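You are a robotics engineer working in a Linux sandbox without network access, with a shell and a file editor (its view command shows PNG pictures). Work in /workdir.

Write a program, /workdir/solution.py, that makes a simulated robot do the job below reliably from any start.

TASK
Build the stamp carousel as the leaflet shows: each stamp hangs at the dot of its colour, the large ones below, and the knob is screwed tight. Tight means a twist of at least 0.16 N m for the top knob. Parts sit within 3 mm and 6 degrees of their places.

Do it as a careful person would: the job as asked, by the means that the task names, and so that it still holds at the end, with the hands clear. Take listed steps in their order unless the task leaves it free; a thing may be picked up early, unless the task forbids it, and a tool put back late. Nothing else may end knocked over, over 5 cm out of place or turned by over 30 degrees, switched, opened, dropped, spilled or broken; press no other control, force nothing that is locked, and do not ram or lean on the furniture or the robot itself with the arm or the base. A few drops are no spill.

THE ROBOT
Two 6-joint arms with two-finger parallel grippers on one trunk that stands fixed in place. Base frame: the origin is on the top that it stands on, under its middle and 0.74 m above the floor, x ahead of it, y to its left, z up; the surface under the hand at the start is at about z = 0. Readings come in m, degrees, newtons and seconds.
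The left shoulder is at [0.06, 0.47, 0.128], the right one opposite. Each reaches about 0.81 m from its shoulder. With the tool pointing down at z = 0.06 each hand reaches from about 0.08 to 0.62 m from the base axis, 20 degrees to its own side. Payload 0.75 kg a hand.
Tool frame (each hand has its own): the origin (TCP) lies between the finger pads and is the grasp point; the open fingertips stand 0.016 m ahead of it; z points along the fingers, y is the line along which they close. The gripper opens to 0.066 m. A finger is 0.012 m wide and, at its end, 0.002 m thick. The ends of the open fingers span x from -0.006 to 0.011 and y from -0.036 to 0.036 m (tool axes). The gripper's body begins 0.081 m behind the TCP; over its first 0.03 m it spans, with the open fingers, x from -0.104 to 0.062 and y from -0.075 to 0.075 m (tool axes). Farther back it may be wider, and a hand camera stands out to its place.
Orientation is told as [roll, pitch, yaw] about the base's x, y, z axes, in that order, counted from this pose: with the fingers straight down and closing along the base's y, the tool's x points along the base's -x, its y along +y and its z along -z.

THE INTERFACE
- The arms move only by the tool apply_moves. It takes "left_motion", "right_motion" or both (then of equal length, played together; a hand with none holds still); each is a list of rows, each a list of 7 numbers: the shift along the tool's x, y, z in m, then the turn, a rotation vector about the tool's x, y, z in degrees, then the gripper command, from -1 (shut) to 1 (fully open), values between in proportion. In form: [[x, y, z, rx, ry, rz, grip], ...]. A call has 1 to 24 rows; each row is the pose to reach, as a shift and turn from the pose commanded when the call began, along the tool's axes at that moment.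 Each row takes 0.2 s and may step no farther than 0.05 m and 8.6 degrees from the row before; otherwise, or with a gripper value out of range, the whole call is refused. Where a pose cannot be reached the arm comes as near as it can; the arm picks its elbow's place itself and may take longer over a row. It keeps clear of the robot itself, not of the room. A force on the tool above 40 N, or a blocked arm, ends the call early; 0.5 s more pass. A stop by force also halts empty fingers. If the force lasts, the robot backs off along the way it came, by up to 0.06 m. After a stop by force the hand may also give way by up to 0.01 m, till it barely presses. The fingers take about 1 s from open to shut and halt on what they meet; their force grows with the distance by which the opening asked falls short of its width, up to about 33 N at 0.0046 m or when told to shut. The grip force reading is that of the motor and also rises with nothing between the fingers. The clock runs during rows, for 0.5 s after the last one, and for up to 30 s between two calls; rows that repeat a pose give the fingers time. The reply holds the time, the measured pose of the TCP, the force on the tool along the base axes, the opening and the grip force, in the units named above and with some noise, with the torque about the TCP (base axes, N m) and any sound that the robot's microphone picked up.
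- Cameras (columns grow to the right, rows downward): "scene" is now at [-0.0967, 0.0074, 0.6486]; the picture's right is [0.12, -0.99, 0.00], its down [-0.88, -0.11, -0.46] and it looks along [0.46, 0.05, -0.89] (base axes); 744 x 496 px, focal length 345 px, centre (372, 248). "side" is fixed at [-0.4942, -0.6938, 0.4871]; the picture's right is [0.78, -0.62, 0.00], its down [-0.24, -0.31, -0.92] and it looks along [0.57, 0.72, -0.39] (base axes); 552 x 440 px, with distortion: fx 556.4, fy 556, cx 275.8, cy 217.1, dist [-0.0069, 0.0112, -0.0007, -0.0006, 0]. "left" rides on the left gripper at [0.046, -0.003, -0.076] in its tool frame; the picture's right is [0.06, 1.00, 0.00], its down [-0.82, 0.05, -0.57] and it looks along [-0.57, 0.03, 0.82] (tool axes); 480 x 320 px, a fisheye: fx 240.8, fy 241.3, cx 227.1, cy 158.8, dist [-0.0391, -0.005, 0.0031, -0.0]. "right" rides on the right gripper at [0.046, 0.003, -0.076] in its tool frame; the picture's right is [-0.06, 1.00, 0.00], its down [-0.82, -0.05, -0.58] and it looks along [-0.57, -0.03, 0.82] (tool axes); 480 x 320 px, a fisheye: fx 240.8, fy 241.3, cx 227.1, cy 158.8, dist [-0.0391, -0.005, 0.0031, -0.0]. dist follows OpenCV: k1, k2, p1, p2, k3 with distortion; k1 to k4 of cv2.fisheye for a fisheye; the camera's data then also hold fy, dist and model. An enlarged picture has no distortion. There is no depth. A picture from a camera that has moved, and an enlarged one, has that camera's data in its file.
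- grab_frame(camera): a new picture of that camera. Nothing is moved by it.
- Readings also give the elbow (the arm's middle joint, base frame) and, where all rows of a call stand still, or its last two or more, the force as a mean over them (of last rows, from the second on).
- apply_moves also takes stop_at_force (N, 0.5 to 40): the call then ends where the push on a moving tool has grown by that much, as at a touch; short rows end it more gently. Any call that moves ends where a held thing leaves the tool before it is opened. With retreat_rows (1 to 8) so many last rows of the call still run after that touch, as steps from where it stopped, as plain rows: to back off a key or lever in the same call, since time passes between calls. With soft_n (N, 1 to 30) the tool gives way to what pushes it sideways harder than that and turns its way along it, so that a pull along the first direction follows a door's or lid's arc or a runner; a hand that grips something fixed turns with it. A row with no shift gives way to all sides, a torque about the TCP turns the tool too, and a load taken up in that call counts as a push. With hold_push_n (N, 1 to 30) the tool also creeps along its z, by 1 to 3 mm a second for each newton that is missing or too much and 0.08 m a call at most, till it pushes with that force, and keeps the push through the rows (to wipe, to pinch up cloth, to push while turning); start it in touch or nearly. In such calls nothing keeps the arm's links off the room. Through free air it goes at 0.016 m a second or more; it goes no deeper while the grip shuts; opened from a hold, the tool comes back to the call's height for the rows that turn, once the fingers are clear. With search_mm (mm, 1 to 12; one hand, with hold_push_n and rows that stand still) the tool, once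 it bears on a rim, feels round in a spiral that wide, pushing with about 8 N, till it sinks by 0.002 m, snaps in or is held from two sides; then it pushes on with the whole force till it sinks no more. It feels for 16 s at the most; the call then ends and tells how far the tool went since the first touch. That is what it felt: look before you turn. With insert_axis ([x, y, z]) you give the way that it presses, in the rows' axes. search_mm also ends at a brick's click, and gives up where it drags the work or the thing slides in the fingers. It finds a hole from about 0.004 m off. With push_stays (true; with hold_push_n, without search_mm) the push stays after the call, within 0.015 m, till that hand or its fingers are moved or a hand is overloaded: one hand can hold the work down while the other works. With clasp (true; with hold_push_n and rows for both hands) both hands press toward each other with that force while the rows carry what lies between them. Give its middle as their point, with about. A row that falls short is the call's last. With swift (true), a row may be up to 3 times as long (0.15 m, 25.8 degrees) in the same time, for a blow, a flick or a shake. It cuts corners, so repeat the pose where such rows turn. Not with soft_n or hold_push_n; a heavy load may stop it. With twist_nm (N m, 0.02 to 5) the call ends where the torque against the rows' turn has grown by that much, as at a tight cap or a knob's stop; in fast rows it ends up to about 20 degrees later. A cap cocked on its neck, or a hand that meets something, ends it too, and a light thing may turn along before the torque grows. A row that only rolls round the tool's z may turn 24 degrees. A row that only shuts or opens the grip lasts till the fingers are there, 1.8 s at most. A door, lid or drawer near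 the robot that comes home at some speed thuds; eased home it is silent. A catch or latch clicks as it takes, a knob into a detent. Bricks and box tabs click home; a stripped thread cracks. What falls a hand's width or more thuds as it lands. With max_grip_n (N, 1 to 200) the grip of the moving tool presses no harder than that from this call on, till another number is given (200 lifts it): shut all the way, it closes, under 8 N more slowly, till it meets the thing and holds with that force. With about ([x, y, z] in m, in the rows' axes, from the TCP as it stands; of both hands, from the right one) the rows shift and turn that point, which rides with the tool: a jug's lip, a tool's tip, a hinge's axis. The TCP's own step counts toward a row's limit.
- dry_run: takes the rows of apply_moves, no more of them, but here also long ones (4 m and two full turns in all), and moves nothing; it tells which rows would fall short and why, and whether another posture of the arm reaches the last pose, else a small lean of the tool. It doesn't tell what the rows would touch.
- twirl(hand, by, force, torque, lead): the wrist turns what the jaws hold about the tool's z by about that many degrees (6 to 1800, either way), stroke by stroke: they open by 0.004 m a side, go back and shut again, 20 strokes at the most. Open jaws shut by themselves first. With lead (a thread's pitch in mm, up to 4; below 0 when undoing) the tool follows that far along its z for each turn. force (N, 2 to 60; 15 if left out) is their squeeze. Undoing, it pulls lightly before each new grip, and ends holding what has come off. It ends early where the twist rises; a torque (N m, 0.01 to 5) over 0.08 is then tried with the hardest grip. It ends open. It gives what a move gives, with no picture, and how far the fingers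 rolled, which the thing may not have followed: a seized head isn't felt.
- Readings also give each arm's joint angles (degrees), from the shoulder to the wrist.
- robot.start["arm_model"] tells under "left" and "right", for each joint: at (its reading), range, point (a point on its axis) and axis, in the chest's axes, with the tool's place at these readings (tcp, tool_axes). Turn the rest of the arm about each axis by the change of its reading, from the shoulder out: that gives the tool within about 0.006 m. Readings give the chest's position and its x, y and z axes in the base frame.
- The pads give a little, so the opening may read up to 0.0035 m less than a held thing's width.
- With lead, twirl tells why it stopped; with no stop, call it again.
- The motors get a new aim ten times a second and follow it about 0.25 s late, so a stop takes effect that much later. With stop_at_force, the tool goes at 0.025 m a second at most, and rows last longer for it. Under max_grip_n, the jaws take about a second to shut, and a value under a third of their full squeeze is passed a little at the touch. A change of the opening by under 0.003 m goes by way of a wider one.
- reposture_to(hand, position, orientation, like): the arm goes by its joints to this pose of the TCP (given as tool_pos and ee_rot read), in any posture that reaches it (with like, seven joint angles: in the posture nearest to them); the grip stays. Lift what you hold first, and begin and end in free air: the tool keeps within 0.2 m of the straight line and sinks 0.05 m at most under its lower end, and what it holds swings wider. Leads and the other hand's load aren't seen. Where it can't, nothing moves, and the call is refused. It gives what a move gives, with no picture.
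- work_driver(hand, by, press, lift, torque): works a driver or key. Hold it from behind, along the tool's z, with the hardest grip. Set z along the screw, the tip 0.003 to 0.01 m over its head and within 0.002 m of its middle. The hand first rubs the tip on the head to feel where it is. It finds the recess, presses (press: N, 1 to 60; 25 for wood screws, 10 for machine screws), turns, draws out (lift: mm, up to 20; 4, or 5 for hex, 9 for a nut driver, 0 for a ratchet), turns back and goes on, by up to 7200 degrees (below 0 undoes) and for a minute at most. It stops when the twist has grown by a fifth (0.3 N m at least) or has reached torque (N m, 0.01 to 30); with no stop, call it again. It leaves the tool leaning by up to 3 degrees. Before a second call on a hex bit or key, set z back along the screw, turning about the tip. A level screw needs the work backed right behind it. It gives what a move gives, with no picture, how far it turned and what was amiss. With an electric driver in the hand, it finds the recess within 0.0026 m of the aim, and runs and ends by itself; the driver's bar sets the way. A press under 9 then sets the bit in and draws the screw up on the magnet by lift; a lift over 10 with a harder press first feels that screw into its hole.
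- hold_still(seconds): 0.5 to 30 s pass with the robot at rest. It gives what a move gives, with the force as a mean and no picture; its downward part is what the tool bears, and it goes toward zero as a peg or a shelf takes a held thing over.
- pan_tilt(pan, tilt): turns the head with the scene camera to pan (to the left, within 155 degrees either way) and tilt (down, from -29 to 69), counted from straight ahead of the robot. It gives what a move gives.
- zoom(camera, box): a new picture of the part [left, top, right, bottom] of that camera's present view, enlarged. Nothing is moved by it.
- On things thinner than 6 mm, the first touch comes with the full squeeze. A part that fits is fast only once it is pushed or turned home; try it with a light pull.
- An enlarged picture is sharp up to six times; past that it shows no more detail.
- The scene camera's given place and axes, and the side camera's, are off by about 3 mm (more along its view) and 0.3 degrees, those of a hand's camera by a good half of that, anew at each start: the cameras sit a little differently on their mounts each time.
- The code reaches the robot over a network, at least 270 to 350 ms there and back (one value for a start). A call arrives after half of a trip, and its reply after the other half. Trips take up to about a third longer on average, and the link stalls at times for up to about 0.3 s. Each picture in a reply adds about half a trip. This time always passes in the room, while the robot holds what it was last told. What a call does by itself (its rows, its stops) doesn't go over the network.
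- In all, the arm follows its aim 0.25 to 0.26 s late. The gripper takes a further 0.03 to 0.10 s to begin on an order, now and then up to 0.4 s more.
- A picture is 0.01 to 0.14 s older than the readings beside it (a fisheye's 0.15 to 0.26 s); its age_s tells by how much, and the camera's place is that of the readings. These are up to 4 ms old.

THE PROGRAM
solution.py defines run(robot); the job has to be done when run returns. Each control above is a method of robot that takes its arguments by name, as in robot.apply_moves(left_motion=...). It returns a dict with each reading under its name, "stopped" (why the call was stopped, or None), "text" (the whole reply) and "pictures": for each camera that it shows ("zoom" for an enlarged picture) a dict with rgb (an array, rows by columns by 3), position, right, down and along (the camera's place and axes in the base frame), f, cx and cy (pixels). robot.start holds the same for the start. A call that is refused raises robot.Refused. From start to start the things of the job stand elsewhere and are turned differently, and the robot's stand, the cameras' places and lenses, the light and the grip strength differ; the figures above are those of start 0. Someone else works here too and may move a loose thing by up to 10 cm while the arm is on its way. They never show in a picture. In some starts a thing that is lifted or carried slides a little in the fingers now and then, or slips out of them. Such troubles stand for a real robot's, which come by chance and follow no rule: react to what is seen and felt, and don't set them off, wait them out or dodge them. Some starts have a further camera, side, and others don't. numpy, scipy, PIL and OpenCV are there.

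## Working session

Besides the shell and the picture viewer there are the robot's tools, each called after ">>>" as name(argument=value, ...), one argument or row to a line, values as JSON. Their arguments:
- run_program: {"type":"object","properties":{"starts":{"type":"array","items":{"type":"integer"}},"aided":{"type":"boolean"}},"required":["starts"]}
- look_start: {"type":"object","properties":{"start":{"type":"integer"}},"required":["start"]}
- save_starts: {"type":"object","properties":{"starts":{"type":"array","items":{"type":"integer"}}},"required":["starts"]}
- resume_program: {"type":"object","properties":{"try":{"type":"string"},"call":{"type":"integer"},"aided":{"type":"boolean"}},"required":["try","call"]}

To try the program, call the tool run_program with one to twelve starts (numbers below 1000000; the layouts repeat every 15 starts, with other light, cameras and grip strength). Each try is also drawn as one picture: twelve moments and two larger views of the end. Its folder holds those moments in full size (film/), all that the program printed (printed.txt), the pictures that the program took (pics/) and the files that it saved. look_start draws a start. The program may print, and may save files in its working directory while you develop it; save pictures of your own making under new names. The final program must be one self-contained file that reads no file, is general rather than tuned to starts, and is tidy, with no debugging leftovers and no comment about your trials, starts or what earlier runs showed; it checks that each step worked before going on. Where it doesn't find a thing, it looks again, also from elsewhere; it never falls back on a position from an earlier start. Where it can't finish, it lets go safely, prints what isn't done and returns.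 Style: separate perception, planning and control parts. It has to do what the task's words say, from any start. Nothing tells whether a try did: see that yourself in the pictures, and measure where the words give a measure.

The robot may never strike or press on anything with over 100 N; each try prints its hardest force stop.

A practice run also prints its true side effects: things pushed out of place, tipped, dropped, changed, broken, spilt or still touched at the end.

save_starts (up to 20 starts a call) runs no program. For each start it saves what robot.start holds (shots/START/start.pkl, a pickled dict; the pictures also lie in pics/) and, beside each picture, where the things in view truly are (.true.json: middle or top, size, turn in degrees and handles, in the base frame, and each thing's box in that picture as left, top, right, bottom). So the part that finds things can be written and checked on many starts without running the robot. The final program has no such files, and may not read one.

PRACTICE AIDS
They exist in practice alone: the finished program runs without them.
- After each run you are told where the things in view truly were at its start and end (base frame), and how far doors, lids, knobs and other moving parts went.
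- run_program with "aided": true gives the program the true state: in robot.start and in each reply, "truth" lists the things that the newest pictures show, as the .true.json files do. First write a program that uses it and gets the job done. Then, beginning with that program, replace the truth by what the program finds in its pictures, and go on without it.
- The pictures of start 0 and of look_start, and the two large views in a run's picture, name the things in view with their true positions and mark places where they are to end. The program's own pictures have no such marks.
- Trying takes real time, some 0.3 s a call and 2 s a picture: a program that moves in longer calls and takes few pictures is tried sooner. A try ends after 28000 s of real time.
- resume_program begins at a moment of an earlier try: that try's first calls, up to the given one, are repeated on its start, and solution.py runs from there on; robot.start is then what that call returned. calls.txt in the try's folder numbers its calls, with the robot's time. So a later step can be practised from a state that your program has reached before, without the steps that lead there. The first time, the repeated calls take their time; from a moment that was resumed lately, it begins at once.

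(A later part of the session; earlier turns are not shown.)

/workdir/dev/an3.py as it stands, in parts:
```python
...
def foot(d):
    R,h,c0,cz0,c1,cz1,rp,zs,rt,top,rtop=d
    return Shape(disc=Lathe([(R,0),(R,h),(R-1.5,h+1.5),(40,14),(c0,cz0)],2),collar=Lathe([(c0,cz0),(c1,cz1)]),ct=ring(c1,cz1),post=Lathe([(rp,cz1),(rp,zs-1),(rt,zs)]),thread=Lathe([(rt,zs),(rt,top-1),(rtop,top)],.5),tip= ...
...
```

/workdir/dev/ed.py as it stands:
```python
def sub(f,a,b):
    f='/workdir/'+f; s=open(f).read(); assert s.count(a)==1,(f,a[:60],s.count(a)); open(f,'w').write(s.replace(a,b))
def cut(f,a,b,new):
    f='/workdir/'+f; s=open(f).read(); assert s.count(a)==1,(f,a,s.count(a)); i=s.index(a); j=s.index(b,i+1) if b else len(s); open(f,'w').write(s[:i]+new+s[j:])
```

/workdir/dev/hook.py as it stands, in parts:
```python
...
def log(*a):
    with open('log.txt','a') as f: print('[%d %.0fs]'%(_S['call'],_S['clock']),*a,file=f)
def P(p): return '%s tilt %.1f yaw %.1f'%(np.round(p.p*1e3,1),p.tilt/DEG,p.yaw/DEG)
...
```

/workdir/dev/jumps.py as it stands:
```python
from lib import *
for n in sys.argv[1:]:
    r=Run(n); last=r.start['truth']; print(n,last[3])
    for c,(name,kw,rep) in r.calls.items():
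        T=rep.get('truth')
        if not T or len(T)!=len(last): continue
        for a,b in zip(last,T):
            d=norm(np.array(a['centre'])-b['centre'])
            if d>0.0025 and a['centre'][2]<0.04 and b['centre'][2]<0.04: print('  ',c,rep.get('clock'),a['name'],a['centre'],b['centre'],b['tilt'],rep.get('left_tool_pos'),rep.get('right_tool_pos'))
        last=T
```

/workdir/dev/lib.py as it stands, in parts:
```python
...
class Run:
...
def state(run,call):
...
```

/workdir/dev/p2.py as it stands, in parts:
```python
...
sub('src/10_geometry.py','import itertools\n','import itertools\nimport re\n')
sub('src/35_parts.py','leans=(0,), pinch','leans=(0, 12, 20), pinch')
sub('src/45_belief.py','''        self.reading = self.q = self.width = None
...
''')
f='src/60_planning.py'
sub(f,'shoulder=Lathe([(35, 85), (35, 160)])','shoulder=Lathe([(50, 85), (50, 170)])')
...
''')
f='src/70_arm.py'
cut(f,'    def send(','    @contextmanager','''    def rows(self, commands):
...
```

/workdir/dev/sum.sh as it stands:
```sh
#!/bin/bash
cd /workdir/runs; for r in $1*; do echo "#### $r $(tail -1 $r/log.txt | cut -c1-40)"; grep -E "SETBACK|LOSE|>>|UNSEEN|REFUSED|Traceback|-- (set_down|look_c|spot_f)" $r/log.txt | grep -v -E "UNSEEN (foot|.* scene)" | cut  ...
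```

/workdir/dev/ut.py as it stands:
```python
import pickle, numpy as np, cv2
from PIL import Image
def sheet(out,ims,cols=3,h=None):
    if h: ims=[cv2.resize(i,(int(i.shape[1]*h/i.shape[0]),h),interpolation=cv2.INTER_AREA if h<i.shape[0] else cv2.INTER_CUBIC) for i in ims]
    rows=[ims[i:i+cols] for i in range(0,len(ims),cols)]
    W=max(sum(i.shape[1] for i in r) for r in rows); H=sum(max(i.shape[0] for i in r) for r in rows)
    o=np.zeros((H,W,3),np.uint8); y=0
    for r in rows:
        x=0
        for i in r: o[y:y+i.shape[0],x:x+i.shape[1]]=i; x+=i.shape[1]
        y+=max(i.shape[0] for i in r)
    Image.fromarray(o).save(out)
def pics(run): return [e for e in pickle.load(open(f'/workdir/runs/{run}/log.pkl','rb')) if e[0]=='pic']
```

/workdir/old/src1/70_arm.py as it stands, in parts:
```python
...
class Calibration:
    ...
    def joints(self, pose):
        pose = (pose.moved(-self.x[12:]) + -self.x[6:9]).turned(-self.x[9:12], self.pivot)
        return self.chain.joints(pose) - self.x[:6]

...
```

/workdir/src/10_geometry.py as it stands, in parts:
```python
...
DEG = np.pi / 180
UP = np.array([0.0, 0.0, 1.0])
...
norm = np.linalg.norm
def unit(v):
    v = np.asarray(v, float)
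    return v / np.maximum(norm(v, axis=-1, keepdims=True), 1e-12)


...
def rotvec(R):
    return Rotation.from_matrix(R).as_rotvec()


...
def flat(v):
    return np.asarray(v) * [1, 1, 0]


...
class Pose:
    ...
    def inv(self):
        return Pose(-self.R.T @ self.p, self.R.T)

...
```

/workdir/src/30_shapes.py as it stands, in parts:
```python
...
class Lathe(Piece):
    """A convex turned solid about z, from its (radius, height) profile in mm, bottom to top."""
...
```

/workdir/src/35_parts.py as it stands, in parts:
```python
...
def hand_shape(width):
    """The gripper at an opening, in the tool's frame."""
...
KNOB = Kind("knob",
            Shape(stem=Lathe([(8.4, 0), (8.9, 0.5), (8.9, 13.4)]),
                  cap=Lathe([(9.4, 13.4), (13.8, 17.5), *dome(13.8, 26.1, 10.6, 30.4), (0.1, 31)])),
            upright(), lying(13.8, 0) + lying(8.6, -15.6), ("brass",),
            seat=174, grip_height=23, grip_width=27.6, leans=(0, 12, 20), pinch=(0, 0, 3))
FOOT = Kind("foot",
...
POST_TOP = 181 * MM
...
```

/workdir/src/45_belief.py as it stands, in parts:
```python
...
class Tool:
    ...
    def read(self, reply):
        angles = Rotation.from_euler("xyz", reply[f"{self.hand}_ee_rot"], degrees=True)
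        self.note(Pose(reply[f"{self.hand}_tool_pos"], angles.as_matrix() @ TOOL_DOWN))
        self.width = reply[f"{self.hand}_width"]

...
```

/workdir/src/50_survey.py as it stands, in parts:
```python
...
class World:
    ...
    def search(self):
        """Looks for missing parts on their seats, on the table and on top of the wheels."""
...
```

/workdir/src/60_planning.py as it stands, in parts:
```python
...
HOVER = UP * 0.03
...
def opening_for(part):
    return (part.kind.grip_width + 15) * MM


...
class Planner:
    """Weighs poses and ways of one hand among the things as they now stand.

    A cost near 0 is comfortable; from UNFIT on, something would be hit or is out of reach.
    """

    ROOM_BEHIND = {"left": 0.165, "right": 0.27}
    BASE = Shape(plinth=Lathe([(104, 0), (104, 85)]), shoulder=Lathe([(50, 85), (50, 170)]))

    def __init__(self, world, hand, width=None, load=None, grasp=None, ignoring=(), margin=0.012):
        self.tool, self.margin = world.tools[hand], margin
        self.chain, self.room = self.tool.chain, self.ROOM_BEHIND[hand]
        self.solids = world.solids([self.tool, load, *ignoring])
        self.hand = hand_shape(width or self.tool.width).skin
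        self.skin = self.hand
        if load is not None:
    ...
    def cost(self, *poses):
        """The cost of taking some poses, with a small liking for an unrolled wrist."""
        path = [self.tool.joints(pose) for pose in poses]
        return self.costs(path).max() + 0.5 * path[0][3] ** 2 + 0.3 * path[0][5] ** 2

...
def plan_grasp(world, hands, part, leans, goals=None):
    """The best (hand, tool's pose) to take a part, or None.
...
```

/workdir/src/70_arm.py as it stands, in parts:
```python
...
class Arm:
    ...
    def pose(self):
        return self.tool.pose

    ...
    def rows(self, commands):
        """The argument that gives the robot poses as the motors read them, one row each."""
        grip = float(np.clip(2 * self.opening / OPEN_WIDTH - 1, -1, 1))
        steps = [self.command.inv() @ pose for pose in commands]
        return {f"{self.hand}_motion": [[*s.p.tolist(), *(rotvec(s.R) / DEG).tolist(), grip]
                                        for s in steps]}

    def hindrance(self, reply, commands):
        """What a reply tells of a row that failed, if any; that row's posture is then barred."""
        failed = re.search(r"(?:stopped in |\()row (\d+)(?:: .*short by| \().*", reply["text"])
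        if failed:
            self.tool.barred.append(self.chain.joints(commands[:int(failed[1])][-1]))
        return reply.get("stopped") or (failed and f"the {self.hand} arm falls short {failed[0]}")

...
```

>>> run_program(
  starts=[17,19,20,21,22,23,25,26,27],
  aided=true,
)

```text
start 17: the program ran to its end; ended at 795 s after 450 calls; force stops 0; side effects: none; picture: runs/016_start17/film.png
truly, at the start (base frame, m): carousel foot middle [0.16, -0.04, 0.09], turned -93.0 degrees; short sleeve middle [0.188, 0.142, 0.032], turned -94.0 degrees; large wheel middle [0.141, 0.272, 0.018], turned -69.0 degrees; large stamp middle [0.143, -0.217, 0.035], turned -88.0 degrees; large stamp middle [0.015, -0.279, 0.035], turned -88.0 degrees; large stamp middle [0.081, -0.335, 0.035], turned -88.0 degrees; large stamp middle [0.206, -0.156, 0.035], turned -88.0 degrees; large stamp middle [0.076, -0.16, 0.035], turned -88.0 degrees; large stamp middle [0.21, -0.273, 0.035], turned -88.0 degrees; large stamp middle [0.013, -0.22, 0.035], turned -88.0 degrees; large stamp middle [0.145, -0.275, 0.035], turned -88.0 degrees; long sleeve middle [0.126, 0.145, 0.037], turned -94.0 degrees; small wheel middle [0.017, 0.187, 0.018], turned -69.0 degrees; small stamp middle [0.016, -0.337, 0.035], turned -88.0 degrees; small stamp middle [0.078, -0.219, 0.035], turned -88.0 degrees; small stamp middle [0.011, -0.162, 0.035], turned -88.0 degrees
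truly, at the end (base frame, m): carousel foot middle [0.16, -0.04, 0.09], turned -93.0 degrees; short sleeve middle [0.16, -0.04, 0.046], turned -74.0 degrees; large wheel middle [0.16, -0.04, 0.08], turned -121.0 degrees; large stamp middle [0.103, -0.004, 0.069], turned 138.0 degrees; large stamp middle [0.094, -0.055, 0.069], turned 153.0 degrees; large stamp middle [0.126, -0.096, 0.069], turned -90.0 degrees; large stamp middle [0.176, -0.105, 0.069], turned -76.0 degrees; large stamp middle [0.217, -0.074, 0.069], turned -54.0 degrees; large stamp middle [0.226, -0.023, 0.069], turned 23.0 degrees; large stamp middle [0.195, 0.019, 0.069], turned 21.0 degrees; large stamp middle [0.144, 0.026, 0.069], turned 100.0 degrees; long sleeve middle [0.16, -0.04, 0.119], turned -106.0 degrees; small wheel middle [0.159, -0.039, 0.158], turned 27.0 degrees; small stamp middle [0.177, -0.073, 0.147], turned -122.0 degrees; small stamp middle [0.198, -0.033, 0.147], turned 52.0 degrees; small stamp middle [0.165, -0.001, 0.147], turned 110.0 degrees
Setback: the left arm finds no way
Setback: the left arm finds no way
Setback: the left arm finds no way
Setback: the left arm finds no way
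Setback: the left arm finds no way
Setback: the left arm finds no way
Setback: the left arm finds no way
Not done: putting on the knob; tightening the knob

start 19: the program ran to its end; ended at 751 s after 503 calls; force stops 0; side effects: none; picture: runs/016_start19/film.png
truly, at the start (base frame, m): carousel foot middle [0.149, 0.024, 0.09], turned -95.0 degrees; short sleeve middle [0.211, 0.172, 0.032], turned -88.0 degrees; large wheel middle [0.151, 0.296, 0.018], turned -63.0 degrees; large stamp middle [0.13, -0.217, 0.035], turned -93.0 degrees; large stamp middle [-0.003, -0.268, 0.035], turned -93.0 degrees; large stamp middle [0.059, -0.33, 0.035], turned -93.0 degrees; large stamp middle [0.198, -0.162, 0.035], turned -93.0 degrees; large stamp middle [0.068, -0.155, 0.035], turned -93.0 degrees; large stamp middle [0.192, -0.278, 0.035], turned -93.0 degrees; large stamp middle [0.0, -0.21, 0.035], turned -93.0 degrees; large stamp middle [0.127, -0.275, 0.035], turned -93.0 degrees; long sleeve middle [0.149, 0.168, 0.037], turned -88.0 degrees; small wheel middle [0.036, 0.198, 0.018], turned -63.0 degrees; small stamp middle [-0.006, -0.326, 0.035], turned -93.0 degrees; small stamp middle [0.065, -0.213, 0.035], turned -93.0 degrees; small stamp middle [0.003, -0.151, 0.035], turned -93.0 degrees
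truly, at the end (base frame, m): carousel foot middle [0.148, 0.024, 0.09], turned -96.0 degrees; short sleeve middle [0.149, 0.025, 0.046], turned -74.0 degrees; large wheel middle [0.149, 0.024, 0.08], turned -124.0 degrees; large stamp middle [0.093, 0.063, 0.069], turned 132.0 degrees; large stamp middle [0.082, 0.012, 0.069], turned 146.0 degrees; large stamp middle [0.111, -0.032, 0.069], turned -101.0 degrees; large stamp middle [0.161, -0.041, 0.069], turned -96.0 degrees; large stamp middle [0.204, -0.013, 0.069], turned -59.0 degrees; large stamp middle [0.214, 0.038, 0.069], turned 19.0 degrees; large stamp middle [0.186, 0.08, 0.069], turned 17.0 degrees; large stamp middle [0.136, 0.091, 0.069], turned 92.0 degrees; long sleeve middle [0.148, 0.024, 0.119], turned -100.0 degrees; small wheel middle [0.149, 0.024, 0.158], turned 168.0 degrees; small stamp middle [0.157, 0.063, 0.147], turned 13.0 degrees; small stamp middle [0.115, 0.044, 0.147], turned 110.0 degrees; small stamp middle [0.121, -0.001, 0.147], turned -111.0 degrees
Setback: the green large stamp is not where it was
The carousel is built and the knob is tight.

start 20: the program ran to its end; ended at 846 s after 537 calls; force stops 0; side effects: none; picture: runs/016_start20/film.png
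truly, at the start (base frame, m): carousel foot middle [0.138, 0.009, 0.09], turned -109.0 degrees; short sleeve middle [0.202, 0.169, 0.032], turned -88.0 degrees; large wheel middle [0.141, 0.292, 0.018], turned -63.0 degrees; large stamp middle [0.154, -0.211, 0.035], turned -91.0 degrees; large stamp middle [0.023, -0.269, 0.035], turned -91.0 degrees; large stamp middle [0.088, -0.328, 0.035], turned -91.0 degrees; large stamp middle [0.22, -0.154, 0.035], turned -91.0 degrees; large stamp middle [0.09, -0.152, 0.035], turned -91.0 degrees; large stamp middle [0.218, -0.271, 0.035], turned -91.0 degrees; large stamp middle [0.024, -0.21, 0.035], turned -91.0 degrees; large stamp middle [0.153, -0.27, 0.035], turned -91.0 degrees; long sleeve middle [0.14, 0.164, 0.037], turned -88.0 degrees; small wheel middle [0.027, 0.193, 0.018], turned -63.0 degrees; small stamp middle [0.023, -0.327, 0.035], turned -91.0 degrees; small stamp middle [0.089, -0.211, 0.035], turned -91.0 degrees; small stamp middle [0.025, -0.152, 0.035], turned -91.0 degrees
truly, at the end (base frame, m): carousel foot middle [0.138, 0.01, 0.09], turned -109.0 degrees; short sleeve middle [0.138, 0.01, 0.046], turned -83.0 degrees; large wheel middle [0.138, 0.01, 0.08], turned 14.0 degrees; large stamp middle [0.154, -0.055, 0.069], turned -84.0 degrees; large stamp middle [0.196, -0.025, 0.069], turned -17.0 degrees; large stamp middle [0.202, 0.026, 0.069], turned 51.0 degrees; large stamp middle [0.172, 0.067, 0.069], turned 113.0 degrees; large stamp middle [0.122, 0.075, 0.069], turned 134.0 degrees; large stamp middle [0.081, 0.044, 0.069], turned -147.0 degrees; large stamp middle [0.073, -0.005, 0.069], turned -150.0 degrees; large stamp middle [0.103, -0.046, 0.069], turned -72.0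 degrees; long sleeve middle [0.138, 0.009, 0.119], turned -104.0 degrees; small wheel middle [0.138, 0.01, 0.158], turned 28.0 degrees; small stamp middle [0.156, -0.023, 0.147], turned -117.0 degrees; small stamp middle [0.176, 0.017, 0.147], turned 54.0 degrees; small stamp middle [0.143, 0.049, 0.147], turned 113.0 degrees
Setback: the fingers missed the short sleeve
The carousel is built and the knob is tight.

start 21: the program ran to its end; ended at 777 s after 494 calls; force stops 0; side effects: none; picture: runs/016_start21/film.png
truly, at the start (base frame, m): carousel foot middle [0.145, -0.037, 0.09], turned -83.0 degrees; short sleeve middle [0.199, 0.141, 0.032], turned -92.0 degrees; large wheel middle [0.147, 0.269, 0.018], turned -67.0 degrees; large stamp middle [0.154, -0.229, 0.035], turned -92.0 degrees; large stamp middle [0.022, -0.283, 0.035], turned -92.0 degrees; large stamp middle [0.085, -0.344, 0.035], turned -92.0 degrees; large stamp middle [0.221, -0.173, 0.035], turned -92.0 degrees; large stamp middle [0.091, -0.168, 0.035], turned -92.0 degrees; large stamp middle [0.217, -0.29, 0.035], turned -92.0 degrees; large stamp middle [0.024, -0.224, 0.035], turned -92.0 degrees; large stamp middle [0.152, -0.287, 0.035], turned -92.0 degrees; long sleeve middle [0.137, 0.141, 0.037], turned -92.0 degrees; small wheel middle [0.026, 0.178, 0.018], turned -67.0 degrees; small stamp middle [0.02, -0.341, 0.035], turned -92.0 degrees; small stamp middle [0.089, -0.227, 0.035], turned -92.0 degrees; small stamp middle [0.026, -0.166, 0.035], turned -92.0 degrees
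truly, at the end (base frame, m): carousel foot middle [0.145, -0.037, 0.09], turned -84.0 degrees; short sleeve middle [0.145, -0.037, 0.046], turned -75.0 degrees; large wheel middle [0.145, -0.037, 0.08], turned -171.0 degrees; large stamp middle [0.135, 0.029, 0.069], turned 93.0 degrees; large stamp middle [0.09, 0.003, 0.069], turned 105.0 degrees; large stamp middle [0.078, -0.048, 0.069], turned -173.0 degrees; large stamp middle [0.105, -0.093, 0.069], turned -71.0 degrees; large stamp middle [0.156, -0.104, 0.069], turned -133.0 degrees; large stamp middle [0.2, -0.077, 0.069], turned -35.0 degrees; large stamp middle [0.212, -0.027, 0.069], turned -40.0 degrees; large stamp middle [0.185, 0.017, 0.069], turned 40.0 degrees; long sleeve middle [0.145, -0.037, 0.119], turned -108.0 degrees; small wheel middle [0.145, -0.037, 0.158], turned 23.0 degrees; small stamp middle [0.159, -0.072, 0.147], turned -94.0 degrees; small stamp middle [0.184, -0.033, 0.147], turned 47.0 degrees; small stamp middle [0.153, 0.002, 0.147], turned 108.0 degrees
The carousel is built and the knob is tight.

start 22: the program ran to its end; ended at 811 s after 508 calls; force stops 0; side effects: none; picture: runs/016_start22/film.png
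truly, at the start (base frame, m): carousel foot middle [0.162, -0.022, 0.09], turned -85.0 degrees; short sleeve middle [0.196, 0.152, 0.032], turned -89.0 degrees; large wheel middle [0.137, 0.277, 0.018], turned -64.0 degrees; large stamp middle [0.147, -0.206, 0.035], turned -89.0 degrees; large stamp middle [0.018, -0.266, 0.035], turned -89.0 degrees; large stamp middle [0.084, -0.324, 0.035], turned -89.0 degrees; large stamp middle [0.211, -0.146, 0.035], turned -89.0 degrees; large stamp middle [0.081, -0.148, 0.035], turned -89.0 degrees; large stamp middle [0.213, -0.263, 0.035], turned -89.0 degrees; large stamp middle [0.017, -0.208, 0.035], turned -89.0 degrees; large stamp middle [0.148, -0.264, 0.035], turned -89.0 degrees; long sleeve middle [0.134, 0.149, 0.037], turned -89.0 degrees; small wheel middle [0.022, 0.18, 0.018], turned -64.0 degrees; small stamp middle [0.019, -0.325, 0.035], turned -89.0 degrees; small stamp middle [0.082, -0.207, 0.035], turned -89.0 degrees; small stamp middle [0.016, -0.149, 0.035], turned -89.0 degrees
truly, at the end (base frame, m): carousel foot middle [0.162, -0.023, 0.09], turned -86.0 degrees; short sleeve middle [0.163, -0.023, 0.046], turned -77.0 degrees; large wheel middle [0.163, -0.023, 0.08], turned -126.0 degrees; large stamp middle [0.108, 0.017, 0.069], turned 139.0 degrees; large stamp middle [0.097, -0.033, 0.069], turned 154.0 degrees; large stamp middle [0.124, -0.077, 0.069], turned -92.0 degrees; large stamp middle [0.173, -0.089, 0.069], turned -80.0 degrees; large stamp middle [0.217, -0.062, 0.069], turned -55.0 degrees; large stamp middle [0.228, -0.013, 0.069], turned 20.0 degrees; large stamp middle [0.201, 0.031, 0.069], turned 19.0 degrees; large stamp middle [0.152, 0.043, 0.069], turned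 97.0 degrees; long sleeve middle [0.162, -0.023, 0.119], turned -104.0 degrees; small wheel middle [0.162, -0.022, 0.158], turned 19.0 degrees; small stamp middle [0.174, -0.058, 0.147], turned -118.0 degrees; small stamp middle [0.201, -0.021, 0.147], turned 47.0 degrees; small stamp middle [0.173, 0.015, 0.147], turned 106.0 degrees
The carousel is built and the knob is tight.

start 23: the program ran to its end; ended at 800 s after 548 calls; force stops 0; side effects: none; picture: runs/016_start23/film.png
truly, at the start (base frame, m): carousel foot middle [0.173, 0.015, 0.09], turned -81.0 degrees; short sleeve middle [0.213, 0.153, 0.032], turned -85.0 degrees; large wheel middle [0.146, 0.274, 0.018], turned -60.0 degrees; large stamp middle [0.128, -0.205, 0.035], turned -84.0 degrees; large stamp middle [0.004, -0.275, 0.035], turned -84.0 degrees; large stamp middle [0.074, -0.327, 0.035], turned -84.0 degrees; large stamp middle [0.187, -0.14, 0.035], turned -84.0 degrees; large stamp middle [0.058, -0.153, 0.035], turned -84.0 degrees; large stamp middle [0.198, -0.257, 0.035], turned -84.0 degrees; large stamp middle [-0.002, -0.217, 0.035], turned -84.0 degrees; large stamp middle [0.133, -0.263, 0.035], turned -84.0 degrees; long sleeve middle [0.152, 0.146, 0.037], turned -85.0 degrees; small wheel middle [0.037, 0.17, 0.018], turned -60.0 degrees; small stamp middle [0.01, -0.334, 0.035], turned -84.0 degrees; small stamp middle [0.063, -0.211, 0.035], turned -84.0 degrees; small stamp middle [-0.007, -0.159, 0.035], turned -84.0 degrees
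truly, at the end (base frame, m): carousel foot middle [0.173, 0.015, 0.09], turned -81.0 degrees; short sleeve middle [0.174, 0.015, 0.046], turned -77.0 degrees; large wheel middle [0.174, 0.015, 0.08], turned -128.0 degrees; large stamp middle [0.122, 0.057, 0.069], turned 137.0 degrees; large stamp middle [0.108, 0.008, 0.069], turned 154.0 degrees; large stamp middle [0.133, -0.036, 0.069], turned -87.0 degrees; large stamp middle [0.181, -0.05, 0.069], turned -80.0 degrees; large stamp middle [0.226, -0.026, 0.069], turned -56.0 degrees; large stamp middle [0.24, 0.024, 0.069], turned 22.0 degrees; large stamp middle [0.215, 0.069, 0.069], turned 21.0 degrees; large stamp middle [0.166, 0.082, 0.069], turned 100.0 degrees; long sleeve middle [0.173, 0.015, 0.119], turned -101.0 degrees; small wheel middle [0.173, 0.016, 0.158], turned 17.0 degrees; small stamp middle [0.185, -0.02, 0.147], turned -119.0 degrees; small stamp middle [0.213, 0.016, 0.147], turned 47.0 degrees; small stamp middle [0.185, 0.053, 0.147], turned 105.0 degrees
The carousel is built and the knob is tight.

start 25: the program ran to its end; ended at 813 s after 540 calls; force stops 0; side effects: none; picture: runs/016_start25/film.png
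truly, at the start (base frame, m): carousel foot middle [0.155, -0.007, 0.09], turned -70.0 degrees; short sleeve middle [0.201, 0.135, 0.032], turned -88.0 degrees; large wheel middle [0.142, 0.26, 0.018], turned -63.0 degrees; large stamp middle [0.153, -0.22, 0.035], turned -88.0 degrees; large stamp middle [0.025, -0.284, 0.035], turned -88.0 degrees; large stamp middle [0.092, -0.34, 0.035], turned -88.0 degrees; large stamp middle [0.215, -0.159, 0.035], turned -88.0 degrees; large stamp middle [0.086, -0.165, 0.035], turned -88.0 degrees; large stamp middle [0.22, -0.276, 0.035], turned -88.0 degrees; large stamp middle [0.023, -0.225, 0.035], turned -88.0 degrees; large stamp middle [0.155, -0.279, 0.035], turned -88.0 degrees; long sleeve middle [0.139, 0.132, 0.037], turned -88.0 degrees; small wheel middle [0.026, 0.163, 0.018], turned -63.0 degrees; small stamp middle [0.027, -0.342, 0.035], turned -88.0 degrees; small stamp middle [0.088, -0.223, 0.035], turned -88.0 degrees; small stamp middle [0.021, -0.167, 0.035], turned -88.0 degrees
truly, at the end (base frame, m): carousel foot middle [0.155, -0.007, 0.09], turned -70.0 degrees; short sleeve middle [0.155, -0.007, 0.046], turned -85.0 degrees; large wheel middle [0.155, -0.007, 0.08], turned 10.0 degrees; large stamp middle [0.166, -0.073, 0.069], turned -83.0 degrees; large stamp middle [0.211, -0.045, 0.069], turned -19.0 degrees; large stamp middle [0.222, 0.005, 0.069], turned 56.0 degrees; large stamp middle [0.193, 0.049, 0.069], turned 109.0 degrees; large stamp middle [0.143, 0.06, 0.069], turned 133.0 degrees; large stamp middle [0.099, 0.032, 0.069], turned -148.0 degrees; large stamp middle [0.088, -0.018, 0.069], turned -150.0 degrees; large stamp middle [0.116, -0.061, 0.069], turned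 -70.0 degrees; long sleeve middle [0.155, -0.007, 0.119], turned -103.0 degrees; small wheel middle [0.154, -0.007, 0.158], turned 99.0 degrees; small stamp middle [0.194, 0.0, 0.147], turned 10.0 degrees; small stamp middle [0.16, 0.033, 0.147], turned 130.0 degrees; small stamp middle [0.12, 0.011, 0.147], turned -174.0 degrees
The carousel is built and the knob is tight.

start 26: the program ran to its end; ended at 791 s after 499 calls; force stops 0; side effects: none; picture: runs/016_start26/film.png
truly, at the start (base frame, m): carousel foot middle [0.143, -0.016, 0.09], turned -87.0 degrees; short sleeve middle [0.216, 0.16, 0.032], turned -83.0 degrees; large wheel middle [0.144, 0.277, 0.018], turned -58.0 degrees; large stamp middle [0.137, -0.218, 0.035], turned -95.0 degrees; large stamp middle [0.003, -0.266, 0.035], turned -95.0 degrees; large stamp middle [0.063, -0.329, 0.035], turned -95.0 degrees; large stamp middle [0.207, -0.164, 0.035], turned -95.0 degrees; large stamp middle [0.077, -0.154, 0.035], turned -95.0 degrees; large stamp middle [0.197, -0.281, 0.035], turned -95.0 degrees; large stamp middle [0.008, -0.207, 0.035], turned -95.0 degrees; large stamp middle [0.132, -0.276, 0.035], turned -95.0 degrees; long sleeve middle [0.155, 0.15, 0.037], turned -83.0 degrees; small wheel middle [0.04, 0.169, 0.018], turned -58.0 degrees; small stamp middle [-0.002, -0.324, 0.035], turned -95.0 degrees; small stamp middle [0.072, -0.212, 0.035], turned -95.0 degrees; small stamp middle [0.012, -0.149, 0.035], turned -95.0 degrees
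truly, at the end (base frame, m): carousel foot middle [0.143, -0.016, 0.09], turned -87.0 degrees; short sleeve middle [0.143, -0.015, 0.046], turned -72.0 degrees; large wheel middle [0.144, -0.015, 0.08], turned -122.0 degrees; large stamp middle [0.087, 0.02, 0.069], turned 136.0 degrees; large stamp middle [0.077, -0.03, 0.069], turned 148.0 degrees; large stamp middle [0.108, -0.073, 0.069], turned -98.0 degrees; large stamp middle [0.16, -0.081, 0.069], turned -81.0 degrees; large stamp middle [0.201, -0.05, 0.069], turned -58.0 degrees; large stamp middle [0.209, 0.0, 0.069], turned 20.0 degrees; large stamp middle [0.178, 0.042, 0.069], turned 18.0 degrees; large stamp middle [0.128, 0.051, 0.069], turned 94.0 degrees; long sleeve middle [0.143, -0.016, 0.119], turned -89.0 degrees; small wheel middle [0.144, -0.016, 0.158], turned 173.0 degrees; small stamp middle [0.149, 0.023, 0.147], turned 18.0 degrees; small stamp middle [0.109, 0.001, 0.147], turned 114.0 degrees; small stamp middle [0.118, -0.042, 0.147], turned -110.0 degrees
The carousel is built and the knob is tight.

start 27: the program ran to its end; ended at 841 s after 555 calls; force stops 0; side effects: none; picture: runs/016_start27/film.png
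truly, at the start (base frame, m): carousel foot middle [0.147, -0.023, 0.09], turned -107.0 degrees; short sleeve middle [0.191, 0.164, 0.032], turned -95.0 degrees; large wheel middle [0.145, 0.294, 0.018], turned -70.0 degrees; large stamp middle [0.137, -0.217, 0.035], turned -85.0 degrees; large stamp middle [0.013, -0.287, 0.035], turned -85.0 degrees; large stamp middle [0.083, -0.339, 0.035], turned -85.0 degrees; large stamp middle [0.196, -0.152, 0.035], turned -85.0 degrees; large stamp middle [0.067, -0.165, 0.035], turned -85.0 degrees; large stamp middle [0.207, -0.269, 0.035], turned -85.0 degrees; large stamp middle [0.007, -0.229, 0.035], turned -85.0 degrees; large stamp middle [0.142, -0.275, 0.035], turned -85.0 degrees; long sleeve middle [0.129, 0.167, 0.037], turned -95.0 degrees; small wheel middle [0.02, 0.21, 0.018], turned -70.0 degrees; small stamp middle [0.019, -0.346, 0.035], turned -85.0 degrees; small stamp middle [0.072, -0.223, 0.035], turned -85.0 degrees; small stamp middle [0.002, -0.171, 0.035], turned -85.0 degrees
truly, at the end (base frame, m): carousel foot middle [0.146, -0.021, 0.09], turned -108.0 degrees; short sleeve middle [0.147, -0.021, 0.046], turned -71.0 degrees; large wheel middle [0.147, -0.021, 0.08], turned -122.0 degrees; large stamp middle [0.09, 0.015, 0.069], turned 141.0 degrees; large stamp middle [0.08, -0.036, 0.069], turned 156.0 degrees; large stamp middle [0.112, -0.077, 0.069], turned -85.0 degrees; large stamp middle [0.162, -0.087, 0.069], turned -75.0 degrees; large stamp middle [0.203, -0.056, 0.069], turned -51.0 degrees; large stamp middle [0.212, -0.006, 0.069], turned 26.0 degrees; large stamp middle [0.182, 0.036, 0.069], turned 24.0 degrees; large stamp middle [0.132, 0.044, 0.069], turned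 105.0 degrees; long sleeve middle [0.146, -0.021, 0.119], turned -107.0 degrees; small wheel middle [0.146, -0.021, 0.158], turned 27.0 degrees; small stamp middle [0.164, -0.054, 0.147], turned -104.0 degrees; small stamp middle [0.184, -0.014, 0.147], turned 53.0 degrees; small stamp middle [0.152, 0.018, 0.147], turned 113.0 degrees
Setback: the left arm falls short (row 4: the arm would meet the robot's body; short by 0.009 m and 0.0 degrees)
The carousel is built and the knob is tight.
```

```bash
cd /workdir; dev/sum.sh 016 200 9; cd dev; python3 jumps.py 016_start{17,19,20,21,22,23,25,26,27} | grep -v "wheel\|foot_top" | cut -c1-200
```

```text
#### 016_start17 [450 618s] cpu 243.89126883
[404 618s]   >> dry_run left hand would fall short: row 19, 20, 21, 22, 23 (row 19: joint 6 at its end (1 is at the shoulder); short by 0.005 m and 71.0 degrees; another posture of the arm reaches the
[405 618s]   >> dry_run left hand would fall short: row 9, 10, 11, 12 (row 9: joint 6 at its end (1 is at the shoulder); short by 0.007 m and 73.0 degrees; another posture of the arm reaches the last 
[406 618s]   >> dry_run left hand would fall short: row 18, 19, 20, 21, 22, 23 (row 18: joint 6 at its end (1 is at the shoulder); short by 0.005 m and 74.0 degrees; another posture of the arm reaches
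[407 618s]   >> dry_run left hand would fall short: row 12, 13, 14 (row 12: joint 6 at its end (1 is at the shoulder); short by 0.006 m and 65.0 degrees; another posture of the arm reaches the last po
[408 618s]   >> dry_run left hand would fall short: row 10, 11, 12, 13 (row 10: joint 6 at its end (1 is at the shoulder); short by 0.007 m and 66.0 degrees; another posture of the arm reaches the las
[408 618s] SETBACK the left arm finds no way
[411 618s]   >> dry_run left hand would fall short: row 9, 10, 11, 12 (row 9: joint 6 at its end (1 is at the shoulder); short by 0.008 m and 73.0 degrees; another posture of the arm reaches the last 
[412 618s]   >> dry_run left hand would fall short: row 19, 20, 21, 22, 23 (row 19: joint 6 at its end (1 is at the shoulder); short by 0.005 m and 72.0 degrees; another posture of the arm reaches the
[413 618s]   >> dry_run left hand would fall short: row 9, 10, 11, 12, 13 (row 9: joint 6 at its end (1 is at the shoulder); short by 0.009 m and 74.0 degrees; another posture of the arm reaches the l
#### 016_start19 [503 750s] cpu 97.189062022
[198 302s]     UNSEEN green large stamp right
[198 302s]   LOSE green large stamp [ 198.3 -162.4    8. ] tilt 0.0 yaw -0.0 no truth
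[198 302s] SETBACK the green large stamp is not where it was
#### 016_start20 [537 845s] cpu 103.163663051
[29 62s]   LOSE short sleeve [203.5 165.6   8. ] tilt 0.1 yaw -0.0 err [-1.5 -4.3 -1. ] true tilt 6
[29 62s] SETBACK the fingers missed the short sleeve
#### 016_start21 [494 777s] cpu 93.999884432
[127 204s]   LOSE teal large stamp [  89.5 -168.2    8. ] tilt 0.0 yaw 0.0 no truth
#### 016_start22 [508 810s] cpu 94.315032223
#### 016_start23 [548 800s] cpu 93.828912331
#### 016_start25 [540 812s] cpu 93.012038899
#### 016_start26 [499 791s] cpu 93.662878193
#### 016_start27 [555 841s] cpu 99.737884442
[435 652s]   >> apply_moves left hand out of reach, approached as far as the arm can: row 4 (row 4: the arm would meet the robot's body; short by 0.009 m and 0.0 degrees)
[436 653s] SETBACK the left arm falls short (row 4: the arm would meet the robot's body; short by 0.009 m and 0.0 degrees)
   152 239.4 large stamp [0.013, -0.22, 0.035] [0.016, -0.22, 0.035] 0 [0.2818, 0.3586, 0.1812] [0.0079, -0.2164, 0.0621]
   332 507.1 small stamp [0.011, -0.162, 0.035] [0.014, -0.162, 0.035] 1 [0.2824, 0.358, 0.1814] [0.0062, -0.1584, 0.064]
   197 302.4 large stamp [0.198, -0.162, 0.035] [0.143, -0.158, 0.035] 2 [0.2806, 0.3641, 0.1804] [0.1984, -0.1605, 0.0929]
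   198 None large stamp [0.143, -0.158, 0.035] [0.125, -0.157, 0.035] 0 None None
   199 None large stamp [0.125, -0.157, 0.035] [0.118, -0.157, 0.035] 0 None None
   24 54.3 short sleeve [0.202, 0.169, 0.032] [0.205, 0.17, 0.033] 10 [0.2886, 0.3643, 0.1817] [0.2082, 0.1637, 0.0731]
   107 172.9 large stamp [0.091, -0.168, 0.035] [0.069, -0.198, 0.035] 0 [0.293, 0.3595, 0.1806] [0.0238, -0.2815, 0.0937]
```

```bash
cd /workdir/dev && sed -n '/== start_knob/,/^\[404/p' ../runs/016_start17/log.txt | head -12 | cut -c1-200;  sed -n '/== start_knob/,/== tighten/p' ../runs/016_start27/log.txt | grep -E "travel|take" | cut -c1-150; grep -h -A3 "take left knob" ../runs/016*/log.txt | grep travel | cut -c1-110; cat > t3.py <<'EOF'
from lib import *
for n,c in (('016_start17',450),('016_start27',555)):
    r=Run(n); j=state(r,c); t=j.world.tools['left']; print(t.chain.limits.T/DEG)
    for q in t.barred[:6]:
        p=t.chain.pose(q); S=p(hand_shape(.04).skin)-flat(t.chain.shoulder)
        print(q/DEG,p.p*1e3,[int(1e3*norm(S[m,:2],axis=1).min()) for z in np.arange(.0,.3,.02) for m in [(S[:,2]>=z)&(S[:,2]<z+.02)] if m.any()])
r=Run('016_start17')
for c in range(396,405): print(c,r.calls[c][0],[l for l in r.calls[c][2]['text'].split('\n') if 'allow' in l or 'short' in l])
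EOF
python3 t3.py
```

```text
[403 618s] == start_knob
[403 618s]   -- take left knob 
[403 618s]     route [[289.0, 362.0, 180.0], [8.0, 320.0, 89.0]] worst [0.0, 0.0, 1.0] 0.4s
[404 618s]   >> dry_run left hand would fall short: row 19, 20, 21, 22, 23 (row 19: joint 6 at its end (1 is at the shoulder); short by 0.005 m and 71.0 degrees; another posture of the arm reaches the
[410 618s] == start_knob
[410 618s]   -- take left knob 
[410 618s]     route [[289.0, 362.0, 180.0], [-5.0, 282.0, 144.0]] worst [0.0, 0.1, 1.0] 0.4s
[411 618s]   >> dry_run left hand would fall short: row 9, 10, 11, 12 (row 9: joint 6 at its end (1 is at the shoulder); short by 0.008 m and 73.0 degrees; another posture of the arm reaches the last 
[411 618s]     route [[289.0, 362.0, 180.0], [-5.0, 282.0, 89.0]] worst [0.0, 0.2, 1.0] 0.7s
[412 618s]   >> dry_run left hand would fall short: row 19, 20, 21, 22, 23 (row 19: joint 6 at its end (1 is at the shoulder); short by 0.005 m and 72.0 degrees; another posture of the arm reaches the
[412 618s]     route [[289.0, 362.0, 180.0], [-5.0, 282.0, 184.0]] worst [0.0, 0.0, 1.0] 0.8s
[413 618s]   >> dry_run left hand would fall short: row 9, 10, 11, 12, 13 (row 9: joint 6 at its end (1 is at the shoulder); short by 0.009 m and 74.0 degrees; another posture of the arm reaches the l
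[431 640s]   -- take left knob 
[433 649s]     travel left [  8. 342.  64.] miss [ 0.7 -1.   1.1] q [-111.  -35.  154.   -1.   61.   12.] F [-0.5, -4.9, 0.8] w 42.2
[439 659s]     travel left [287. 364. 180.] miss [ 0.2 -0.2 -1.9] q [-26. -20. 120.   0.  79.  -4.] F [-5.0, 2.5, -4.7] w 42.2
[442 660s]   -- take left knob 
[444 670s]     travel left [  8. 341.  64.] miss [-1.4 -2.1  0.3] q [-112.  -35.  154.   -1.   60.   -3.] F [-1.3, -4.3, 1.1] w 42.2
[453 684s]     travel left [145. -26. 230.] miss [ 2.8 -1.3 -0.9] q [-80.  34.  40.  -1. 105.  -3.] F [0.7, -0.8, 0.5] w 25.6 load [147.2 -22.8 202.2]
[400 604s]     travel left [ 16. 327.  64.] miss [-1.5 -0.6  0.8] q [-107.  -33.  153.   -3.   60.   15.] F [-
[437 693s]     travel left [  6. 323.  64.] miss [ 0.2 -0.5 -0.4] q [-111.  -31.  151.    0.   59.    4.] F [-
[396 621s]     travel left [  7. 311.  64.] miss [1.  0.7 0.7] q [-122.  -27.  150.   13.   58. -110.] F [2.6,
[399 639s]     travel left [  1. 314.  64.] miss [-0.3 -0.1  0.3] q [-111.  -28.  150.   -0.   58.    1.] F [1
[439 647s]     travel left [ 11. 300.  64.] miss [-0.3 -1.   1.4] q [-107.  -25.  148.    3.   58.    1.] F [2
[417 628s]     travel left [ 11. 295.  64.] miss [0.4 0.4 1.3] q [-105.  -25.  147.   -2.   59.   -4.] F [0.6,
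[397 627s]     travel left [ 10. 299.  64.] miss [-0.8 -1.1  2.4] q [-106.  -25.  148.   -2.   58.   -3.] F [0
[433 649s]     travel left [  8. 342.  64.] miss [ 0.7 -1.   1.1] q [-111.  -35.  154.   -1.   61.   12.] F [-
[444 670s]     travel left [  8. 341.  64.] miss [-1.4 -2.1  0.3] q [-112.  -35.  154.   -1.   60.   -3.] F [-
[[-175. -104.    2. -175. -105. -175.]
 [ 175.   70.  178.  175.  126.  175.]]
[-84.38 -22.88 140.02 -16.61  75.07 126.18] [ 21.32 298.89 102.72] [146, 140, 131, 125, 109, 104, 108, 110, 150, 152, 156]
[-84.06 -27.59 133.02 -16.12  86.35 122.73] [ 21.84 300.95 153.76] [149, 142, 133, 124, 119, 101, 103, 106, 146]
[-86.56 -18.32 131.12 -16.99  78.55 122.27] [ 14.94 264.29 127.38] [183, 175, 169, 162, 149, 139, 140, 144, 183, 186]
[-87.57 -26.14 138.16 -16.98  80.76 131.58] [  9.09 309.36 124.35] [140, 132, 123, 118, 104, 97, 102, 105, 137, 136]
[-87.41 -29.87 127.64 -16.85  94.54 127.84] [  9.38 309.66 190.65] [141, 136, 127, 118, 109, 97, 99]
[-86.56 -20.54 127.46 -16.79  84.24 120.8 ] [ 14.67 265.72 154.77] [185, 178, 169, 164, 154, 137, 139, 141, 181]
[[-175. -104.    2. -175. -105. -175.]
 [ 175.   70.  178.  175.  126.  175.]]
[-112.24  -30.24  157.66   -0.97   51.16   11.84] [  3.21 338.19  35.31] [132, 129, 124, 119, 114, 77, 76, 76, 102, 102, 101, 101]
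396 apply_moves ["right joints allow a turn about the tool's z of: [170.0, -170.0]"]
397 apply_moves ["right joints allow a turn about the tool's z of: [170.0, -170.0]"]
398 apply_moves ["right joints allow a turn about the tool's z of: [170.0, -170.0]"]
399 zoom []
400 dry_run []
401 apply_moves ["right joints allow a turn about the tool's z of: [170.0, -170.0]"]
402 zoom []
403 zoom []
404 dry_run ['left hand would fall short: row 19, 20, 21, 22, 23 (row 19: joint 6 at its end (1 is at the shoulder); short by 0.005 m and 71.0 degrees; another posture of the arm reaches the last pose)']
```

```bash
cd /workdir/dev && cat > p3.py <<'EOF'
from ed import *
f='src/70_arm.py'
cut(f,'        steps = [self.command.inv() @ pose for pose in commands]','    def hindrance','''        rows, last = [], np.zeros(3)
        for pose in commands:
            step = self.command.inv() @ pose
            short_way = rotvec(step.R) / DEG
            last = min(short_way, short_way - 360 * unit(short_way), key=lambda v: norm(v - last))
            rows.append([*step.p.tolist(), *last.tolist(), grip])
        return {f"{self.hand}_motion": rows}

''')
sub('src/60_planning.py','''shoulder=Lathe([(50, 85), (50, 170)]))''','''shoulder=Lathe([(77, 85), (77, 150)]),
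                 motors=Lathe([(62, 150), (62, 180)]))''')
sub('src/35_parts.py','leans=(0, 12, 20), pinch','leans=(0, 12, -10, 20),\n            pinch')
EOF
python3 p3.py; cat > t5.py <<'EOF'
from lib import *
import time,os
for n in sys.argv[1:]:
    r=Run(n); L=open(r.dir+'/log.txt').read()
    c=int(re.search(r'\[(\d+) \d+s\] == start_knob',L)[1]); j=state(r,c); w=j.world; t=time.time()
    x=plan_grasp(w,['left','right'],w.knob,KNOB.leans,[(0,w.foot.pose(UP*(POST_TOP+.008)))])
    def show(part,x):
        if not x: return print(n,part.name,None)
        h,p=x; P=Planner(w,h,opening_for(part),ignoring=[part,*w.tools.values()],margin=.008)
        print(n,part.name,h,'d %.3f lean %.0f'%(norm(flat(part.pose.p-P.chain.shoulder)),180-p.tilt/DEG),np.round(w.tools[h].joints(p)/DEG),'cost %.1f'%P.cost(p,p+HOVER))
    show(w.knob,x)
    c=int(re.search(r'\[(\d+) \d+s\] == hang_next',L)[1]); j=state(r,c); w=j.world
    for s in (w.large_wheel.stamps[2],w.small_wheel.stamps[0]): show(s,plan_grasp(w,['right'],s,s.kind.leans))
EOF
python3 t5.py 015_start{0,2,9} 016_start{19,20,21} > /tmp/a.txt & python3 t5.py 016_start{22,23,25,26,27}; wait; cat /tmp/a.txt; grep -E "fit.*FOOT" ../runs/016_start22/log.txt | cut -c1-90
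```

```text
016_start22 knob left d 0.167 lean 0 [-111.  -23.  153.   -0.   49.    1.] cost 0.0
016_start22 yellow large stamp right d 0.147 lean 0 [ 82. -32. 153.  -1.  58.  -1.] cost 0.0
016_start22 white small stamp right d 0.151 lean 0 [107. -31. 152.  -1.  57.  -1.] cost 0.0
016_start23 knob left d 0.177 lean 0 [-107.  -20.  151.    3.   49.    0.] cost 0.0
016_start23 yellow large stamp right d 0.142 lean 12 [ 82. -23. 147.  -0.  69.   3.] cost 0.0
016_start23 white small stamp right d 0.141 lean 12 [108. -23. 148.  -0.  69.   3.] cost 0.0
016_start25 knob left d 0.181 lean 0 [-105.  -19.  151.   -2.   50.   -4.] cost 0.0
016_start25 yellow large stamp right d 0.135 lean 12 [ 74. -23. 148.  -2.  69.   1.] cost 0.0
016_start25 white small stamp right d 0.130 lean 12 [102. -25. 149.  -2.  70.   1.] cost 0.5
016_start26 knob left d 0.179 lean 0 [-106.  -20.  151.   -2.   50.   -4.] cost 0.0
016_start26 yellow large stamp right d 0.142 lean 12 [ 86. -22. 147.  -0.  69.   1.] cost 0.0
016_start26 white small stamp right d 0.156 lean 0 [110. -30. 152.  -0.  61.   1.] cost 0.0
016_start27 knob left d 0.136 lean 10 [-112.  -21.  153.   -1.   58.   -3.] cost 0.0
016_start27 yellow large stamp right d 0.132 lean 12 [ 80. -24. 149.  -2.  66.   3.] cost 0.0
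016_start27 white small stamp right d 0.130 lean 12 [109. -25. 149.  -1.  66.   3.] cost 0.0
015_start0 knob left d 0.160 lean 0 [-109.  -25.  155.   -1.   50.    1.] cost 0.0
015_start0 yellow large stamp right d 0.124 lean 12 [ 80. -26. 150.   1.  68.  -1.] cost 0.8
015_start0 white small stamp right d 0.128 lean 12 [110. -26. 150.   1.  68.  -2.] cost 0.3
015_start2 knob left d 0.159 lean 10 [-108.  -18.  149.   -4.   57.   -3.] cost 0.0
015_start2 yellow large stamp right d 0.136 lean 12 [ 82. -24. 149.   2.  66.  -1.] cost 0.0
015_start2 white small stamp right d 0.141 lean 12 [109. -23. 148.   2.  65.  -1.] cost 0.0
015_start9 knob left d 0.175 lean 12 [-122.  -19.  151.   14.   53. -110.] cost 1.1
015_start9 yellow large stamp right d 0.125 lean 12 [ 81. -26. 150.   1.  68.   3.] cost 1.2
015_start9 white small stamp right d 0.132 lean 12 [110. -25. 149.   1.  68.   3.] cost 0.0
016_start19 knob left d 0.147 lean 10 [-106.  -20.  152.   -3.   58.    1.] cost 0.0
016_start19 yellow large stamp right d 0.142 lean 12 [ 91. -22. 148.   0.  67.  -3.] cost 0.0
016_start19 white small stamp right d 0.160 lean 0 [115. -29. 151.   0.  58.  -3.] cost 0.0
016_start20 knob left d 0.157 lean 0 [-111.  -25.  155.    0.   51.    4.] cost 0.0
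016_start20 yellow large stamp right d 0.142 lean 12 [ 77. -22. 147.   2.  69.  -1.] cost 0.0
016_start20 white small stamp right d 0.143 lean 12 [103. -22. 147.   2.  69.  -1.] cost 0.0
016_start21 knob left d 0.167 lean 10 [-109.  -15.  148.   -0.   55.    0.] cost 0.0
016_start21 yellow large stamp right d 0.128 lean 12 [ 75. -26. 149.   2.  68.   2.] cost 0.1
016_start21 white small stamp right d 0.134 lean 12 [104. -24. 148.   2.  68.   2.] cost 0.0
[27 57s]       fit 67 scene FOOT 1 share 0.72 n 314 [-0.2  0.6  1.7] [-0.1 -0.  -0. ] chi 
[27 57s]       fit 68 scene FOOT 1 share 0.71 n 312 [-0.2  0.6  1.7] [-0.1 -0.  -0. ] chi 
[32 64s]       fit 71 right FOOT 1 share 0.83 n 114 [ 0.3 -2.7 -0.2] [-0.7 -0.   0. ] chi 
[35 66s]       fit 74 right FOOT 1 share 0.81 n 114 [0.  0.  0.3] [-0.1  0.   0. ] chi 0 0
[61 106s]       fit 84 scene FOOT 1 share 0.91 n 343 [-0.   0.   0.4] [ 0. -0. -0.] chi 0 
[66 114s]       fit 88 left FOOT 1 share 0.00 n 0 [0. 0. 0.] [0. 0. 0.] chi 0 0.0s
[69 117s]       fit 91 left FOOT 1 share 0.00 n 0 [0. 0. 0.] [0. 0. 0.] chi 0 0.0s
[238 384s]       fit 231 scene FOOT 1 share 0.85 n 169 [ 0.2  0.3 -0. ] [-0.  0. -0.] chi 
[248 400s]       fit 260 scene FOOT 1 share 0.89 n 177 [ 0.1 -0.1 -0.2] [-0. -0. -0.] chi 
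[253 407s]       fit 263 left FOOT 1 share 0.83 n 89 [-1.4 -0.2  1. ] [ 0.  -0.1  0. ] chi
[256 410s]       fit 266 left FOOT 1 share 0.80 n 85 [ 0.1 -0.2  0.3] [ 0.  -0.1 -0. ] chi
[281 447s]       fit 276 scene FOOT 1 share 0.80 n 115 [ 0.3 -0.1 -0.2] [ 0. -0.  0.] chi 
[281 447s]       fit 277 scene FOOT 1 share 0.80 n 115 [ 0.3 -0.1 -0.1] [-0. -0.  0.] chi 
[286 455s]       fit 281 left FOOT 1 share 0.00 n 0 [0. 0. 0.] [0. 0. 0.] chi 0 0.0s
[289 457s]       fit 284 left FOOT 1 share 0.00 n 0 [0. 0. 0.] [0. 0. 0.] chi 0 0.0s
[396 630s]       fit 346 scene FOOT 1 share 0.86 n 103 [ 0.2  0.4 -0.3] [-0. -0. -0.] chi 
[404 645s]       fit 384 scene FOOT 1 share 0.82 n 98 [ 0.2 -0.1 -0.1] [ 0. -0.  0.] chi 0
[404 645s]       fit 385 scene FOOT 1 share 0.82 n 98 [ 0.2 -0.1 -0.1] [ 0. -0.  0.] chi 0
[409 653s]       fit 388 left FOOT 1 share 0.70 n 23 [-2.   0.8  0. ] [-0.  -0.1 -0. ] chi
[412 656s]       fit 392 left FOOT 1 share 0.73 n 19 [-0.6  0.3 -0. ] [-0.1 -0.3  0. ] chi
```

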